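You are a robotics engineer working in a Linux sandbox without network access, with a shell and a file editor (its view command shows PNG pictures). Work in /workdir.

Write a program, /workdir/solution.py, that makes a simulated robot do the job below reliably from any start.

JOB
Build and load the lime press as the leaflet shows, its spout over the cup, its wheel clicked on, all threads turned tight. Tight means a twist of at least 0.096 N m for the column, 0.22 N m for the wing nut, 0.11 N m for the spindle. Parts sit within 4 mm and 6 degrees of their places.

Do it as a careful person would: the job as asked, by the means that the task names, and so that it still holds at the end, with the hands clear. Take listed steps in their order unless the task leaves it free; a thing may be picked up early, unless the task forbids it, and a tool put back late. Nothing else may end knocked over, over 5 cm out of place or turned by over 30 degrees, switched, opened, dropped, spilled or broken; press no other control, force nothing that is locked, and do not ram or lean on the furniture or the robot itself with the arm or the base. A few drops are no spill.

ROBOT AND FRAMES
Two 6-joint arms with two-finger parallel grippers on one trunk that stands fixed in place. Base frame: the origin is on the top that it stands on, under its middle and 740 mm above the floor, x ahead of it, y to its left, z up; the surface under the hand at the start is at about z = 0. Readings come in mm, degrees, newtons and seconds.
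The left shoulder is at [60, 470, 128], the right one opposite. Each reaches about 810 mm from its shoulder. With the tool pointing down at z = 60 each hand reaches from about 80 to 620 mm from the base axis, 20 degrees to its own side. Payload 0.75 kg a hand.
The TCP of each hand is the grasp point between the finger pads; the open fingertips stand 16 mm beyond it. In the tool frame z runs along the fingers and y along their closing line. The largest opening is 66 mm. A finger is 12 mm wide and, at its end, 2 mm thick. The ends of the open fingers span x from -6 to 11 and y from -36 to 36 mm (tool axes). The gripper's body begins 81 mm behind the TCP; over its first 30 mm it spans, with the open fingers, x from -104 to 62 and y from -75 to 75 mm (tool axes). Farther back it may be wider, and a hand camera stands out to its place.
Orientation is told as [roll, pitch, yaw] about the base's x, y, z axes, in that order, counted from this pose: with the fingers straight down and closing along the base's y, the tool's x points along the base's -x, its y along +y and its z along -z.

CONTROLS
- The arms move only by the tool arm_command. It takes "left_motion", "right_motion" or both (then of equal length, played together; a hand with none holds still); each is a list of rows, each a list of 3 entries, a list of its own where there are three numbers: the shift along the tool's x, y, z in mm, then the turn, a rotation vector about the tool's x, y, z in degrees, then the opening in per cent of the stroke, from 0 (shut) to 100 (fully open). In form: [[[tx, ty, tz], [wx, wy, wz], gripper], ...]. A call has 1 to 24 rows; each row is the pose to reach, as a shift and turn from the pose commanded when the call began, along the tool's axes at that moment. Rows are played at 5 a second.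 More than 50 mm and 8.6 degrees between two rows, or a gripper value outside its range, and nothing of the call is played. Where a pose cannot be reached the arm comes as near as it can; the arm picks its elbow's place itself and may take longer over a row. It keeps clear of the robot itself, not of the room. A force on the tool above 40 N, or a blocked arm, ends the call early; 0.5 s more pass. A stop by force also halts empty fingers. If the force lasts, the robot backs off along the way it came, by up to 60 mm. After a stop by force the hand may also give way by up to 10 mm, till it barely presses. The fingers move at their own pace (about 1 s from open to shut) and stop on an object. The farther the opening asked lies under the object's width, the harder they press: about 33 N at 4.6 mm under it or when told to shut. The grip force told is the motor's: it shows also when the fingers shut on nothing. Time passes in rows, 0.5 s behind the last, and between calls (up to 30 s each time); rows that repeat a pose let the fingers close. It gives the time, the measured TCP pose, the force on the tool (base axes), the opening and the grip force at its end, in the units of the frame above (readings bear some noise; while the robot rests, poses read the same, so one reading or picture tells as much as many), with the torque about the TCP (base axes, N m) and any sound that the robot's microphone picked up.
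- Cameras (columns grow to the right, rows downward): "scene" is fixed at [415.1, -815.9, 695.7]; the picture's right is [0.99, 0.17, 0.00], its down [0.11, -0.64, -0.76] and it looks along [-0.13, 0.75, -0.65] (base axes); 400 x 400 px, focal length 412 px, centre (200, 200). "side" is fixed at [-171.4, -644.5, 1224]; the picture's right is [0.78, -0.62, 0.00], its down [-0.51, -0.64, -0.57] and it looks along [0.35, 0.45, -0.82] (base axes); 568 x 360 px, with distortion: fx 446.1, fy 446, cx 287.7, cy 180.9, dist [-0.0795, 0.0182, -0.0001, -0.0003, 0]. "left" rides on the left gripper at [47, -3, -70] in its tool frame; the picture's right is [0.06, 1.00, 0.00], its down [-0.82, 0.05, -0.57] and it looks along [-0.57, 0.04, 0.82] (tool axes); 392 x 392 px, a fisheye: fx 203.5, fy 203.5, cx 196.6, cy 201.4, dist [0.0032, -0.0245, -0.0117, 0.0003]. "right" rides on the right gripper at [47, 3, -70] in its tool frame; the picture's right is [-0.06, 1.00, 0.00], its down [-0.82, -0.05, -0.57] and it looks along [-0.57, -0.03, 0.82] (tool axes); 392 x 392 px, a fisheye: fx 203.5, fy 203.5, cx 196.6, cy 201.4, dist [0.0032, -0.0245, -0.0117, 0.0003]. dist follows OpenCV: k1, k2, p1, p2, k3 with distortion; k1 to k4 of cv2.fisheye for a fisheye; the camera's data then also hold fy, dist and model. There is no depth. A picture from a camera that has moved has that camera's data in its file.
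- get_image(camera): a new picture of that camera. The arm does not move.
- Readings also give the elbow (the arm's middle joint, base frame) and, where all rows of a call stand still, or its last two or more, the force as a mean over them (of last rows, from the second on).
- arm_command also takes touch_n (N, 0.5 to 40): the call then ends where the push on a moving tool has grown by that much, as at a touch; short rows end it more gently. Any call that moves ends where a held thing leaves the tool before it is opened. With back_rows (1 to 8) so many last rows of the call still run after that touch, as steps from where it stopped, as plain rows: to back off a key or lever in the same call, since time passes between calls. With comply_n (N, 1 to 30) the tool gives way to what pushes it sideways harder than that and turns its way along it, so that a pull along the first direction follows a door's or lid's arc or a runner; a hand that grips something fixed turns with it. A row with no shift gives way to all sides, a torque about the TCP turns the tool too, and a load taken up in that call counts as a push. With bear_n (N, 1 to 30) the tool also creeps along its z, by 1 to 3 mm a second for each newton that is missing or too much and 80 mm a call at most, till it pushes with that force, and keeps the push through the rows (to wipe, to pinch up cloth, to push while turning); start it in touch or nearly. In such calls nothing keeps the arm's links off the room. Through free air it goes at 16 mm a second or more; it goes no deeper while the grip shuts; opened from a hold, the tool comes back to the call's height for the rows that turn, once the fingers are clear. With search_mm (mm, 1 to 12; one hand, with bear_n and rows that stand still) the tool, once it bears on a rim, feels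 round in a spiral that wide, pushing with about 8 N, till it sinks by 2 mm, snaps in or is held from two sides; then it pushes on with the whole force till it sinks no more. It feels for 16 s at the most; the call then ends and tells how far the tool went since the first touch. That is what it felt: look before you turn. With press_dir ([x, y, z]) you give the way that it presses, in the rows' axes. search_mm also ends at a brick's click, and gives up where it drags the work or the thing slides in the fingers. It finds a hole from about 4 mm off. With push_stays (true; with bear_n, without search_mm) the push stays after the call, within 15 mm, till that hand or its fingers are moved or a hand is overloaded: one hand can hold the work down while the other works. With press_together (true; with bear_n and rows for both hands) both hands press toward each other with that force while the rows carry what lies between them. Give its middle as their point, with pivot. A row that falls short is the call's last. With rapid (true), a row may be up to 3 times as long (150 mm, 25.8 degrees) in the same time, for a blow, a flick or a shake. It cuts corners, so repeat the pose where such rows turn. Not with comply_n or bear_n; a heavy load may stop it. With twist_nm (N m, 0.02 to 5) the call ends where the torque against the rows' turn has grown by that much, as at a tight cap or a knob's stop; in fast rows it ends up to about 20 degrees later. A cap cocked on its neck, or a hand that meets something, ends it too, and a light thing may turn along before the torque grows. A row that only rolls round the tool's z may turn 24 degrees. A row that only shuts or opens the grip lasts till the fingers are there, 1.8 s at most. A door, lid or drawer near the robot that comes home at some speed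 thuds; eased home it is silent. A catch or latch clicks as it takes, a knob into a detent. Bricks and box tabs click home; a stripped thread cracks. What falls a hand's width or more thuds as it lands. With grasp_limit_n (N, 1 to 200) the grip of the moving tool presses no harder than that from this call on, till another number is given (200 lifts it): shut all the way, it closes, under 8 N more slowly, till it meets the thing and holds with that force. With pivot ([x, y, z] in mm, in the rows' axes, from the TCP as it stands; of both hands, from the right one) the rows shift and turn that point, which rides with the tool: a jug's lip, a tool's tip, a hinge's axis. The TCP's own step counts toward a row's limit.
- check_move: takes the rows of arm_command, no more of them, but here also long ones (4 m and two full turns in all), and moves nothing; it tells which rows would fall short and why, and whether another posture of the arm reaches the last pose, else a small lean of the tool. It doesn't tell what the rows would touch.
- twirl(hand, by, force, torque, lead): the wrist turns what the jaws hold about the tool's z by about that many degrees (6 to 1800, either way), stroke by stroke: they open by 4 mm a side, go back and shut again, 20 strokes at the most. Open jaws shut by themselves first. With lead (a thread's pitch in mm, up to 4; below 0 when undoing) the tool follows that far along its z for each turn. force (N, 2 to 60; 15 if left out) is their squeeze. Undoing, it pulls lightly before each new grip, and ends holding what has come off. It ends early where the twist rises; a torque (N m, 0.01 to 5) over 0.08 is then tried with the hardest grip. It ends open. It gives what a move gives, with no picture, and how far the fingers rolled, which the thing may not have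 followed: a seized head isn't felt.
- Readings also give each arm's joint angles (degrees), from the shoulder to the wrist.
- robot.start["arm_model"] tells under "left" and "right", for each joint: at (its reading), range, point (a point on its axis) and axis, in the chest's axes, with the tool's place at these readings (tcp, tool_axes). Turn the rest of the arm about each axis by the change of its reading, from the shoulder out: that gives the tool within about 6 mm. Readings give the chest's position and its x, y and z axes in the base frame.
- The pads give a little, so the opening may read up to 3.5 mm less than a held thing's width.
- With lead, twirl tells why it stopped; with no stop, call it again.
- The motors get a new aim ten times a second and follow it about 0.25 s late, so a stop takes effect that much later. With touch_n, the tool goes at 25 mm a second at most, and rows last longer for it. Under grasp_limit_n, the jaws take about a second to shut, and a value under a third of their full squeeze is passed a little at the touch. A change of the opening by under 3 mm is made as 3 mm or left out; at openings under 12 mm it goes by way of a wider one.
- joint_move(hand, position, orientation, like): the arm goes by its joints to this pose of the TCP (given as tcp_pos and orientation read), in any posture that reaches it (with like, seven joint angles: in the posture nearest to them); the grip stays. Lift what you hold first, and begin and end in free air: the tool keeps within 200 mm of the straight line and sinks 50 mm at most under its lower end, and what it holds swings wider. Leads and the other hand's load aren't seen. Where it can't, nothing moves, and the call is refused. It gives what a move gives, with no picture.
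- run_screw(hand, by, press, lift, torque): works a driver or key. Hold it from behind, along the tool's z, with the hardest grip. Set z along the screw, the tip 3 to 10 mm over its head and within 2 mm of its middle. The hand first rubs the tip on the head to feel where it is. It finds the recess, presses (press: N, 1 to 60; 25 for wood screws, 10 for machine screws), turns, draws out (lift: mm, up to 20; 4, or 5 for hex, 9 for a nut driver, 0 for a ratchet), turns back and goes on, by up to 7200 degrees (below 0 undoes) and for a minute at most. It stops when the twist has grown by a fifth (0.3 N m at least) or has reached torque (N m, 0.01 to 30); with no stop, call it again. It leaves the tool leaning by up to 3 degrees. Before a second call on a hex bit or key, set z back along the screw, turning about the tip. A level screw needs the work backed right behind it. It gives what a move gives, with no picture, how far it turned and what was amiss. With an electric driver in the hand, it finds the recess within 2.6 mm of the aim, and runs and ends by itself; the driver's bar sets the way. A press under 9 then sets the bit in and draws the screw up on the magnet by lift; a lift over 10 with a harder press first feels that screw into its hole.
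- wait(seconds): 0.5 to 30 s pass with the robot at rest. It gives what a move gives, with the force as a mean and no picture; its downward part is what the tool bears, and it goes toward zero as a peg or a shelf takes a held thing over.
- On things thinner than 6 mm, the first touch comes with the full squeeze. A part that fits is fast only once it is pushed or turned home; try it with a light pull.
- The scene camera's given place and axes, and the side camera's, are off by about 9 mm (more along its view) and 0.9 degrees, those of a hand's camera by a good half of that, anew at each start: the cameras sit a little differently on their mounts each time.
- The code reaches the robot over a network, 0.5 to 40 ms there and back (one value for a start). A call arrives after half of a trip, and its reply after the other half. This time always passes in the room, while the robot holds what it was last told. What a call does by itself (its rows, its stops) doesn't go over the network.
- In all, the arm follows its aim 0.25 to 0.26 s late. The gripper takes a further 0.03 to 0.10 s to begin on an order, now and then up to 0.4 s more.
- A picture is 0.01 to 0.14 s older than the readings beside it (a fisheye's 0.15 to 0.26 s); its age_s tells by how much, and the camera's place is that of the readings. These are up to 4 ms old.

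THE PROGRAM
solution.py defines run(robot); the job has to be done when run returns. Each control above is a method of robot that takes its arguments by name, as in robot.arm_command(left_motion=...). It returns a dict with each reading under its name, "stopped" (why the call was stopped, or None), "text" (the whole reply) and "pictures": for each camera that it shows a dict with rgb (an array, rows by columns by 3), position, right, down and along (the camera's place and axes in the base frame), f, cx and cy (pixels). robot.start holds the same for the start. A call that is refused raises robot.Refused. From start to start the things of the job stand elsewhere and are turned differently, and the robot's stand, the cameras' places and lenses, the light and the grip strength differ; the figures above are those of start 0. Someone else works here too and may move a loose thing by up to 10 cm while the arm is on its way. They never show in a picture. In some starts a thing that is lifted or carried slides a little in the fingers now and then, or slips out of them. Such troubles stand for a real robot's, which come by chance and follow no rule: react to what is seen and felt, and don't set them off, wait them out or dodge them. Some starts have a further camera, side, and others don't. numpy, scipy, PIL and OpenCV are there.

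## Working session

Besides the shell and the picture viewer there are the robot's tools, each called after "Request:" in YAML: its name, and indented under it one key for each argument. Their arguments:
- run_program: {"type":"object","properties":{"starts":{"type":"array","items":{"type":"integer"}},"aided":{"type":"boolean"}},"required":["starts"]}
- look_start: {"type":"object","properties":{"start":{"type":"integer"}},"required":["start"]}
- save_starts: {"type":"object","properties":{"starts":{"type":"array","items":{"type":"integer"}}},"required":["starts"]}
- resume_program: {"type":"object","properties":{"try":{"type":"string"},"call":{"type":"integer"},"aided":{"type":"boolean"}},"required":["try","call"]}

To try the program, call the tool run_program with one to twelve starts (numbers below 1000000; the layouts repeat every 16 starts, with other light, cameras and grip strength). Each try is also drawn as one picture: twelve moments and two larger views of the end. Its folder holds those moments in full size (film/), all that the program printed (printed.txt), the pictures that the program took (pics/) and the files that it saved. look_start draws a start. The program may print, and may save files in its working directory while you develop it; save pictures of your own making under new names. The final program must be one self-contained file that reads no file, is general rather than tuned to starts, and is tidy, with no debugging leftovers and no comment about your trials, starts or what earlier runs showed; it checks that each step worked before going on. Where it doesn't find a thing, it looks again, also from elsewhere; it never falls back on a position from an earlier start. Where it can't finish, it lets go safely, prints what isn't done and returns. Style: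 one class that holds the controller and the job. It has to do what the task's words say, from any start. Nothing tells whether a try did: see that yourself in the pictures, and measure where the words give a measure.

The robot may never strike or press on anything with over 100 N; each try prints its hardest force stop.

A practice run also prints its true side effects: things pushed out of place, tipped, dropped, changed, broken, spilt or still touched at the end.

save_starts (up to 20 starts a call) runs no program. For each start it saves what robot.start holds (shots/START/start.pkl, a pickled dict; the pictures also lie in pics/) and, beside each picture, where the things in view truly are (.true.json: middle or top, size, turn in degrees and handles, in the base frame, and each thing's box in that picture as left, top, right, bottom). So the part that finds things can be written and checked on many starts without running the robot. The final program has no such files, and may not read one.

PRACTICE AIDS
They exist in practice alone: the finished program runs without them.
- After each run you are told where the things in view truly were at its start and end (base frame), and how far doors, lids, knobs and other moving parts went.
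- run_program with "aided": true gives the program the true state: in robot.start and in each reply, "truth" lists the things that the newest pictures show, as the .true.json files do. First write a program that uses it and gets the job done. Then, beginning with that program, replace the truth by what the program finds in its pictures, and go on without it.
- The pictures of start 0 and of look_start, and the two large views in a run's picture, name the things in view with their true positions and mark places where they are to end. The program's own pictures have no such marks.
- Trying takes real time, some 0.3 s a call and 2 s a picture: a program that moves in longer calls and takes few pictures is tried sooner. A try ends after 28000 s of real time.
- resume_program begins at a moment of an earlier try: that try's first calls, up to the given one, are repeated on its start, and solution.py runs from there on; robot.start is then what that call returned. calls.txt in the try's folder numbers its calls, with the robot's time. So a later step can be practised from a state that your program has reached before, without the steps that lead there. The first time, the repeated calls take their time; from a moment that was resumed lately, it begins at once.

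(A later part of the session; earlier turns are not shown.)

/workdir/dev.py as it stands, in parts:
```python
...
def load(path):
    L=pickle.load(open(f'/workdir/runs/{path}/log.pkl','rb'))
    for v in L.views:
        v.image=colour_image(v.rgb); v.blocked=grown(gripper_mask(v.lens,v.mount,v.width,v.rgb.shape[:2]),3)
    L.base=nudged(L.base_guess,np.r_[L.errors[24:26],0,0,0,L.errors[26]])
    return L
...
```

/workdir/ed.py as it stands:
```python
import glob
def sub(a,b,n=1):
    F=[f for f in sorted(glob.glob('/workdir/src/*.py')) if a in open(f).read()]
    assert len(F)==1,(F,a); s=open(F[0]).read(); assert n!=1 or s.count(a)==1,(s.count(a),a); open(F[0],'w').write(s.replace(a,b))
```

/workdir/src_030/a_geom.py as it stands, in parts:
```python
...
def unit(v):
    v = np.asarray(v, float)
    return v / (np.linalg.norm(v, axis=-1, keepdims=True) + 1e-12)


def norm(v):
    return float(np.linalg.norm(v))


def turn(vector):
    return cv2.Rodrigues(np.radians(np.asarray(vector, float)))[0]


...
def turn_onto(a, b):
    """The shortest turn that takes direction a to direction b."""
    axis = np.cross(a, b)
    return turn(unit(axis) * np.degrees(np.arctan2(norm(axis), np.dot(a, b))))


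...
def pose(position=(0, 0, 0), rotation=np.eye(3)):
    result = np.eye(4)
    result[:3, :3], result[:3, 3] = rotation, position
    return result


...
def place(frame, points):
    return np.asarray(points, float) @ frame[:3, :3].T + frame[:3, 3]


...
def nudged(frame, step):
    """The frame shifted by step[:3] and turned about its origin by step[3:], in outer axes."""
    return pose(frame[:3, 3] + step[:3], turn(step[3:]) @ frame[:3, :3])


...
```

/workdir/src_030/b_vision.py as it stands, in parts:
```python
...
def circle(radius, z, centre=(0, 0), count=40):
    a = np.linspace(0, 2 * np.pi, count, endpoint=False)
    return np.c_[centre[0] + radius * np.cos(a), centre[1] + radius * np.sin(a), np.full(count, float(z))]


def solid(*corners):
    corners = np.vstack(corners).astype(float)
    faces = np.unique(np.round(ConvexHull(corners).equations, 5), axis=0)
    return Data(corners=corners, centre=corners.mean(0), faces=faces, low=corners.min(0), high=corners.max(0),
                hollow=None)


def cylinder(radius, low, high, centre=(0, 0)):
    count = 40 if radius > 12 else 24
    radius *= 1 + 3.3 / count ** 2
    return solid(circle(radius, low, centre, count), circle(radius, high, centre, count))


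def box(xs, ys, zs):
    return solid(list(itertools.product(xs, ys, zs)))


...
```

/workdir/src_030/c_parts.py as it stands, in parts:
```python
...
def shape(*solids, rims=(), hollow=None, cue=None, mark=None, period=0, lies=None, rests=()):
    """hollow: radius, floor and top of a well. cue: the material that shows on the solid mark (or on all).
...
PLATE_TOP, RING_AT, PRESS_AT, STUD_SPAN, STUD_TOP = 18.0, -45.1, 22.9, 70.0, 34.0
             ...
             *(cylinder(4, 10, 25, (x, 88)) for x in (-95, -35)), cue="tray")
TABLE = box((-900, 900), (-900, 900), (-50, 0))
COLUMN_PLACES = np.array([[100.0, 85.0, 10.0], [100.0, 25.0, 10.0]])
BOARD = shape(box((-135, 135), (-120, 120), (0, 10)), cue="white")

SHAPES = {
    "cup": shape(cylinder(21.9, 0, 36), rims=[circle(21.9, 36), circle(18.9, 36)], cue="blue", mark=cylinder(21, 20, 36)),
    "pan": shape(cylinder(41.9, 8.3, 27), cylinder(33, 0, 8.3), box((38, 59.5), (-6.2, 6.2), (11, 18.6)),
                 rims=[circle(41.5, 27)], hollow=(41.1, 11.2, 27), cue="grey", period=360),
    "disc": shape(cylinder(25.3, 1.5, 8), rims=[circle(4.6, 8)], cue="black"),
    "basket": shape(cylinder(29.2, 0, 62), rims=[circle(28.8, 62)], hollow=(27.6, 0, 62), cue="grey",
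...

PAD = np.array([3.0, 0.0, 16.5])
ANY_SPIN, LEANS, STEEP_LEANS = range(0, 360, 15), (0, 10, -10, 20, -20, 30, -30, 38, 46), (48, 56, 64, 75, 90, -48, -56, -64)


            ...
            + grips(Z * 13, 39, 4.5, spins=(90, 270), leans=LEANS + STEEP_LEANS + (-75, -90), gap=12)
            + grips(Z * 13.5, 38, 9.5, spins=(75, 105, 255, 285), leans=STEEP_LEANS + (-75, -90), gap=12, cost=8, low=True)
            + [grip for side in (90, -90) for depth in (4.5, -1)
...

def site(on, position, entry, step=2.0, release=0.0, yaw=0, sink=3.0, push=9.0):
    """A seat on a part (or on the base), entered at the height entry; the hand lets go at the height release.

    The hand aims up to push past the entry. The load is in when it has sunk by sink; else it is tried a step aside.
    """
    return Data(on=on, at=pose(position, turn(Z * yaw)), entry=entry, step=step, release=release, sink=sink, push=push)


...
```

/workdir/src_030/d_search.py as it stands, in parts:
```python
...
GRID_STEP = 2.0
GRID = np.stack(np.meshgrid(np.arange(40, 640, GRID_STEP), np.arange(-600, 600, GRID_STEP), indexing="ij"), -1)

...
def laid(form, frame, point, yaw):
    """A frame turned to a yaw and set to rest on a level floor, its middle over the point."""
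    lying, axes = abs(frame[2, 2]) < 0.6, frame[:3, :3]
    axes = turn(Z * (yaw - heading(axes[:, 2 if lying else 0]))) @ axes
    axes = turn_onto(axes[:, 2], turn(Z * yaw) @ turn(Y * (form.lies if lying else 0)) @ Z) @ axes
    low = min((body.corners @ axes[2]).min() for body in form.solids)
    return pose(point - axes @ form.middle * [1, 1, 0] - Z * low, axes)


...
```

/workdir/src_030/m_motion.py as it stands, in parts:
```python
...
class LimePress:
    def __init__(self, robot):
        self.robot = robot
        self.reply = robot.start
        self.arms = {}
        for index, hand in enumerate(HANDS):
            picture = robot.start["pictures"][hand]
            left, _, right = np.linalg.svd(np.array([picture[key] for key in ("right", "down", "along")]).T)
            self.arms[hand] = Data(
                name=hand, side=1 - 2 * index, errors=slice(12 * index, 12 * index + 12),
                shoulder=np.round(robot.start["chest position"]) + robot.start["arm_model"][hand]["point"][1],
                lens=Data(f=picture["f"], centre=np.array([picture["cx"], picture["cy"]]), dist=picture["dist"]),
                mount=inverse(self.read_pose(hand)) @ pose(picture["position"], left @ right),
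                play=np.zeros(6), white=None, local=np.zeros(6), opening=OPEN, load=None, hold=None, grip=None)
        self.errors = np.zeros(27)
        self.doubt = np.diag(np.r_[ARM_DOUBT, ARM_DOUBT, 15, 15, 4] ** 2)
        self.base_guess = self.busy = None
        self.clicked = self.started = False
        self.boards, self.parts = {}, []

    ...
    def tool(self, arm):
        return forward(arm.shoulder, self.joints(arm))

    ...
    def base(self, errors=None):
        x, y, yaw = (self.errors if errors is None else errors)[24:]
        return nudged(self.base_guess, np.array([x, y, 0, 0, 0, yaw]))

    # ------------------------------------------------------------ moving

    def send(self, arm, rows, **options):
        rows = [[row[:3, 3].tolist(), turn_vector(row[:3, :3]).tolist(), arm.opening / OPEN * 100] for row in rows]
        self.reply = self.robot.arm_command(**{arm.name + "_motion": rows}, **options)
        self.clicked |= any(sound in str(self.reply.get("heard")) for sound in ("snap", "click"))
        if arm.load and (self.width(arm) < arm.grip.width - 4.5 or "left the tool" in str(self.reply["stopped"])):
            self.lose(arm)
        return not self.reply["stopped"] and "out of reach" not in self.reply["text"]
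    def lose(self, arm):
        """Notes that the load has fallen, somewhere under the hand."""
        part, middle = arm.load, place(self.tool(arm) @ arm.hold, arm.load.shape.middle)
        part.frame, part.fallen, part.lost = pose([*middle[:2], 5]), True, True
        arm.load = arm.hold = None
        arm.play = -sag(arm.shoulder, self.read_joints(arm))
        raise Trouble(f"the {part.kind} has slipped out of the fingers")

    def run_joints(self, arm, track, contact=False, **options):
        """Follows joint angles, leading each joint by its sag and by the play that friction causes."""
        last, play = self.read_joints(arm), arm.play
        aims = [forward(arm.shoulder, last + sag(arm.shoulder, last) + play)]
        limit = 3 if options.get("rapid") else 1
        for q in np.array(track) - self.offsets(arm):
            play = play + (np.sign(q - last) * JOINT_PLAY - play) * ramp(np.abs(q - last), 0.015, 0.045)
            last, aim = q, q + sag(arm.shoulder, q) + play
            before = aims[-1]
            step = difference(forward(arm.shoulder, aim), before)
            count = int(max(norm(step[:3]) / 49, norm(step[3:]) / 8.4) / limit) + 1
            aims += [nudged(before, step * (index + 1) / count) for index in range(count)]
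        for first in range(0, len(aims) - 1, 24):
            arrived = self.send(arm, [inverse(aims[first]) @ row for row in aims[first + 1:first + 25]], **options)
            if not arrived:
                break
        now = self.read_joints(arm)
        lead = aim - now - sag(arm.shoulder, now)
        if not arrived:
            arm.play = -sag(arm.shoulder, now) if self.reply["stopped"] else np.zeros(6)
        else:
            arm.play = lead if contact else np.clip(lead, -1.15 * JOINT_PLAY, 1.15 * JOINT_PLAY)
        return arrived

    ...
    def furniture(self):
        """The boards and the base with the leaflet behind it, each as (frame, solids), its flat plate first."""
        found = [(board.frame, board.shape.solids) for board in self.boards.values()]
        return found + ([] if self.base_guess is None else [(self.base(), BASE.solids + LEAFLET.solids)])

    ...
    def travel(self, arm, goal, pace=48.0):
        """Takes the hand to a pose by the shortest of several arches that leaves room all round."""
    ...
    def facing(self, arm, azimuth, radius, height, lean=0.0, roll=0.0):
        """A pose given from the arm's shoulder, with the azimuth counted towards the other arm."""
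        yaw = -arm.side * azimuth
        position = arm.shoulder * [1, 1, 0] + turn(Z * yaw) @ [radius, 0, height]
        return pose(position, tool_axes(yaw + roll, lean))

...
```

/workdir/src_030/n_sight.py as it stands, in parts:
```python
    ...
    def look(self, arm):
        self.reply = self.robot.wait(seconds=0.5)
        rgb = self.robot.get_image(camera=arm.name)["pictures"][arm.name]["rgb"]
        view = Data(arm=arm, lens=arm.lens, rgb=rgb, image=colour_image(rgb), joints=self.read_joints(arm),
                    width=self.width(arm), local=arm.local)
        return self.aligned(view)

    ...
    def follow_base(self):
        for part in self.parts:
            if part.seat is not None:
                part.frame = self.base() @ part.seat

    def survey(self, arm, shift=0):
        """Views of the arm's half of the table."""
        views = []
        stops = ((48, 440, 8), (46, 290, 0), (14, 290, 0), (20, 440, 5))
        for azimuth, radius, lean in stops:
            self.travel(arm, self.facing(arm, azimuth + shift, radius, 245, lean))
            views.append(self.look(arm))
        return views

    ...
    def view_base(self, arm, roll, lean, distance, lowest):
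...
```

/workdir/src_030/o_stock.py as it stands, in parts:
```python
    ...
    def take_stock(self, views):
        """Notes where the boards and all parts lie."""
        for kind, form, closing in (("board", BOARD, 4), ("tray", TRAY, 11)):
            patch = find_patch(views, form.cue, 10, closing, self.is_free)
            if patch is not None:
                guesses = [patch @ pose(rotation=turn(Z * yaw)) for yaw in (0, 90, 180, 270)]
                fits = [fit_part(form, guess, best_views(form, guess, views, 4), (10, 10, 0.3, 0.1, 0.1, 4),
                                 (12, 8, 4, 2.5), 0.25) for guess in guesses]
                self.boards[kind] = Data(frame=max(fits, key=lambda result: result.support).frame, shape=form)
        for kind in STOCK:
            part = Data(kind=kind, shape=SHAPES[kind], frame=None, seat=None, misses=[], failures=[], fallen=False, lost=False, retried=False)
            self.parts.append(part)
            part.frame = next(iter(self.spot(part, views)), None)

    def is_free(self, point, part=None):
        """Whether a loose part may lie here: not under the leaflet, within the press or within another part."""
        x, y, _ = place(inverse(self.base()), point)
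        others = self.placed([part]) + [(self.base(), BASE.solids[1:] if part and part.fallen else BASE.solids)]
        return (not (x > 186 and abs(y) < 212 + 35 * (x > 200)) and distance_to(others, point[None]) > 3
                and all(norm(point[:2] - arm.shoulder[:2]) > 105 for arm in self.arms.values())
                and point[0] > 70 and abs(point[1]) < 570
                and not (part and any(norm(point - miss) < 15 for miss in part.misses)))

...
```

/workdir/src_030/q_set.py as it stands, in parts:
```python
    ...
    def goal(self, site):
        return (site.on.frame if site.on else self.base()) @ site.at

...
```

View /workdir/v/s.png

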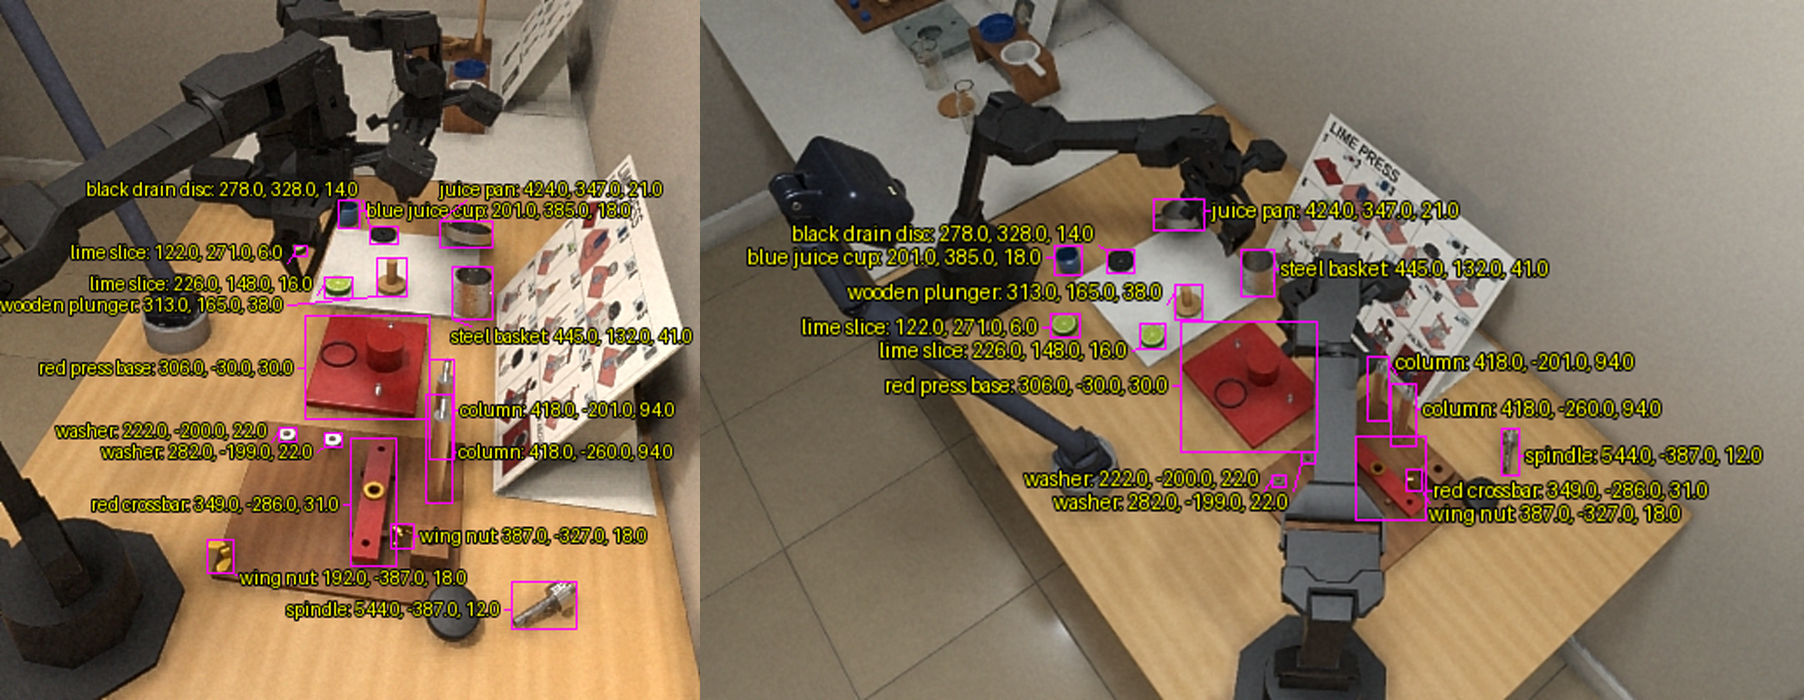

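```bash
cd /workdir
python3 - <<'EOF'
from ed import sub
sub('''TABLE = box((-900, 900), (-900, 900), (-50, 0))
''','''TABLE = box((-900, 900), (-900, 900), (-50, 0))
MAST = [cylinder(62, 0, 10), cylinder(60, 10, 45), cylinder(28, 45, 700)]
''')
sub('''

PAD = np.array([3.0, 0.0, 16.5])''','''TOP_RIMS = {"washer": ((11, 3),), "nut": ((7.8, 9.6), (4.2, 9.6)), "spindle": ((14, 66), (5.6, 78))}


def crossbar_with(fitted):
    """The crossbar on the columns' studs, with the round bodies of parts on it, each given as kind and place."""
    studs = [(side * STUD_SPAN, 0) for side in (1, -1)]
    solids = [*SHAPES["crossbar"].solids, *(cylinder(3.9, 12, 28.5, at) for at in studs)]
    rims = [circle(6.7, 18), circle(11.9, 18), *(circle(3.6, 28.5, at) for at in studs),
            np.array([[-88.0, -15, 12], [88, -15, 12], [88, 15, 12], [-88, 15, 12]])]
    for kind, at in fitted:
        solids += [solid(body.corners + at) for body in SHAPES[kind].solids[:1 if kind == "nut" else None]]
        rims += [circle(radius, z) + at for radius, z in TOP_RIMS[kind]]
    return shape(*solids, rims=rims)


PAD = np.array([3.0, 0.0, 16.5])''')
sub("gap=12, cost=8, low=True)","gap=12, cost=45, low=True)")
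s=open('src/c_parts.py').read()
s=s[:s.index("def site(on")]+'''def site(position, entry, step=2.0, release=0.0, yaw=0, sink=3.0, push=9.0, on=None, play=0.0, slack=(3, 3.5, 3.5, 5, 4)):
    """A seat in the base's axes, entered at the height entry; the hand lets go at the height release.

    The hand aims up to push past the entry. The load is in when it has sunk by sink; else it is tried a step aside.
    on: the loose part that it is centred by. play: how far it lets a part lie off its middle.
    slack: how far a part may be seen aside, above, below, tilted and turned, and still count as seated.
    """
    return Data(at=pose(position, turn(Z * yaw)), entry=entry, step=step, release=release, sink=sink, push=push, on=on,
                play=play, slack=np.array(slack, float), high=position[2] > 150 and not yaw)


# How a threaded part is held (height on it, depth of the fingertips, shift along the pads, width, the widths that
# tell a good hold, opening, squeeze), its pitch, the rise of torque that tells the end of its thread and the torque,
# over the wrist's friction, that is tight.
THREADS = {
    "column": Data(height=126, depth=13, shift=0, width=19.2, held=(17, 21), opening=31, squeeze=16, pitch=1.25,
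                   notice=0.06, tight=0.12),
    "nut": Data(height=6, depth=8, shift=1.5, width=15.6, held=(13.8, 16.2), opening=52, squeeze=200, pitch=1.25,
                notice=0.07, tight=0.31),
    "spindle": Data(height=58, depth=8, shift=0, width=28, held=(25.5, 31.5), opening=44, squeeze=14, pitch=5,
                    notice=0.08, tight=0.19),
}
'''
open('src/c_parts.py','w').write(s)
sub("np.arange(40, 640, GRID_STEP)","np.arange(-60, 640, GRID_STEP)")
sub('''    """A frame turned to a yaw and set to rest on a level floor, its middle over the point."""''','''    """A frame turned to a yaw and set to rest on a level floor, its middle over the point and any wings level."""''')
sub('''(form.lies if lying else 0)) @ Z) @ axes
''','''(form.lies if lying else 0)) @ Z) @ axes
    if form.period:
        axes = turn_onto(axes[:, 0], unit(axes[:, 0] * [1, 1, 0])) @ axes
''')

# motion
sub('''        self.base_guess = self.busy = None
''','''        self.base_guess = self.busy = None
        self.drift = np.eye(4)
''')
sub('''        return nudged(self.base_guess, np.array([x, y, 0, 0, 0, yaw]))
''','''        return nudged(self.base_guess, np.array([x, y, 0, 0, 0, yaw]))

    def press(self):
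        """The frame of the base, drifted to where the last look at the crossbar has shown it."""
        return self.drift @ self.base()

    def pressed(self, arm):
        """Whether the force on the tool is more than the joints' friction feigns."""
        return norm(self.reply[arm.name + "_ft_force"]) > 14
''')
sub('''        """Notes that the load has fallen, somewhere under the hand."""
        part, middle = arm.load, place(self.tool(arm) @ arm.hold, arm.load.shape.middle)
        part.frame, part.fallen, part.lost = pose([*middle[:2], 5]), True, True
''','''        """Notes that the load has fallen: back to where it came from, onto its seat or somewhere under the hand."""
        part, middle = arm.load, place(self.tool(arm) @ arm.hold, arm.load.shape.middle)
        part.hints = [frame for frame in (part.source, self.goal(part)) if norm(place(frame, part.shape.middle) - middle) < 60]
        part.frame, part.fallen = pose([*middle[:2], 5]), True
''')
sub("arm.play = lead if contact else np.clip(","arm.play = lead if contact or self.pressed(arm) else np.clip(")
sub('''        """The boards and the base with the leaflet behind it, each as (frame, solids), its flat plate first."""
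        found = [(board.frame, board.shape.solids) for board in self.boards.values()]''','''        """The mast, the boards and the base with the leaflet behind it, each as (frame, solids), its flat plate first."""
        found = [(np.eye(4), MAST)] + [(board.frame, board.shape.solids) for board in self.boards.values()]''')
sub("part.frame = self.base() @ part.seat","part.frame = self.press() @ part.seat")
sub('''        views = []
        for roll in (0, 40, -40):
            views.append(self.view_base(arm, roll, 15, 330, 280))
            if views[-1].fitted:
                return
''','''        views, self.drift = [], np.eye(4)
        self.doubt[24:, 24:] += np.diag([10, 10, 4]) ** 2
        for roll in (0, 40, -40):
            views.append(self.view_base(arm, roll, 15, 330, 280))
            if sum(bool(view.fitted) for view in views) > 1:
                return
''')
sub('''        stops = ((48, 440, 8), (46, 290, 0), (14, 290, 0), (20, 440, 5))
        for azimuth, radius, lean in stops:
            self.travel(arm, self.facing(arm, azimuth + shift, radius, 245, lean))
            views.append(self.look(arm))
''','''        for azimuth, radius, lean in ((48, 440, 8), (46, 290, 0), (14, 290, 0), (20, 440, 5)):
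            with contextlib.suppress(Trouble):
                self.travel(arm, self.facing(arm, azimuth + shift, radius, 245, lean))
                views.append(self.look(arm))
''')
# stock
sub('''            part = Data(kind=kind, shape=SHAPES[kind], frame=None, seat=None, misses=[], failures=[], fallen=False, lost=False, retried=False)
''','''            part = Data(kind=kind, shape=SHAPES[kind], frame=None, site=None, seat=None, source=None, hints=None,
                        misses=[], failures=[], fallen=False, attempt=0)
''')
sub('''                and point[0] > 70 and abs(point[1]) < 570
                and not (part and any(norm(point - miss) < 15 for miss in part.misses)))''','''                and point[0] > (-50 if self.started else 70) and abs(point[1]) < 590 and norm(point[:2]) > 70
                and not (part and sum(norm(point - miss) < 15 for miss in part.misses) > 1))''')
EOF
grep -n "retried\|\.lost" src/*.py | cut -c1-140
```

```text
src/p_hand.py:47:        if part.lost and places:
src/p_hand.py:55:                    part.misses, part.lost = [], False
src/q_set.py:93:        for shift in [np.zeros(3)] + rings[:6 if not arm.load.retried else 18]:
src/s_job.py:30:            part.retried = attempt > 0
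src/x_dbg.py:56:        for p in c.parts: p.shape=SHAPES.get(p.kind,p.shape); [setattr(p,k,getattr(p,k,x)) for k,x in dict(fallen=False,lost
```

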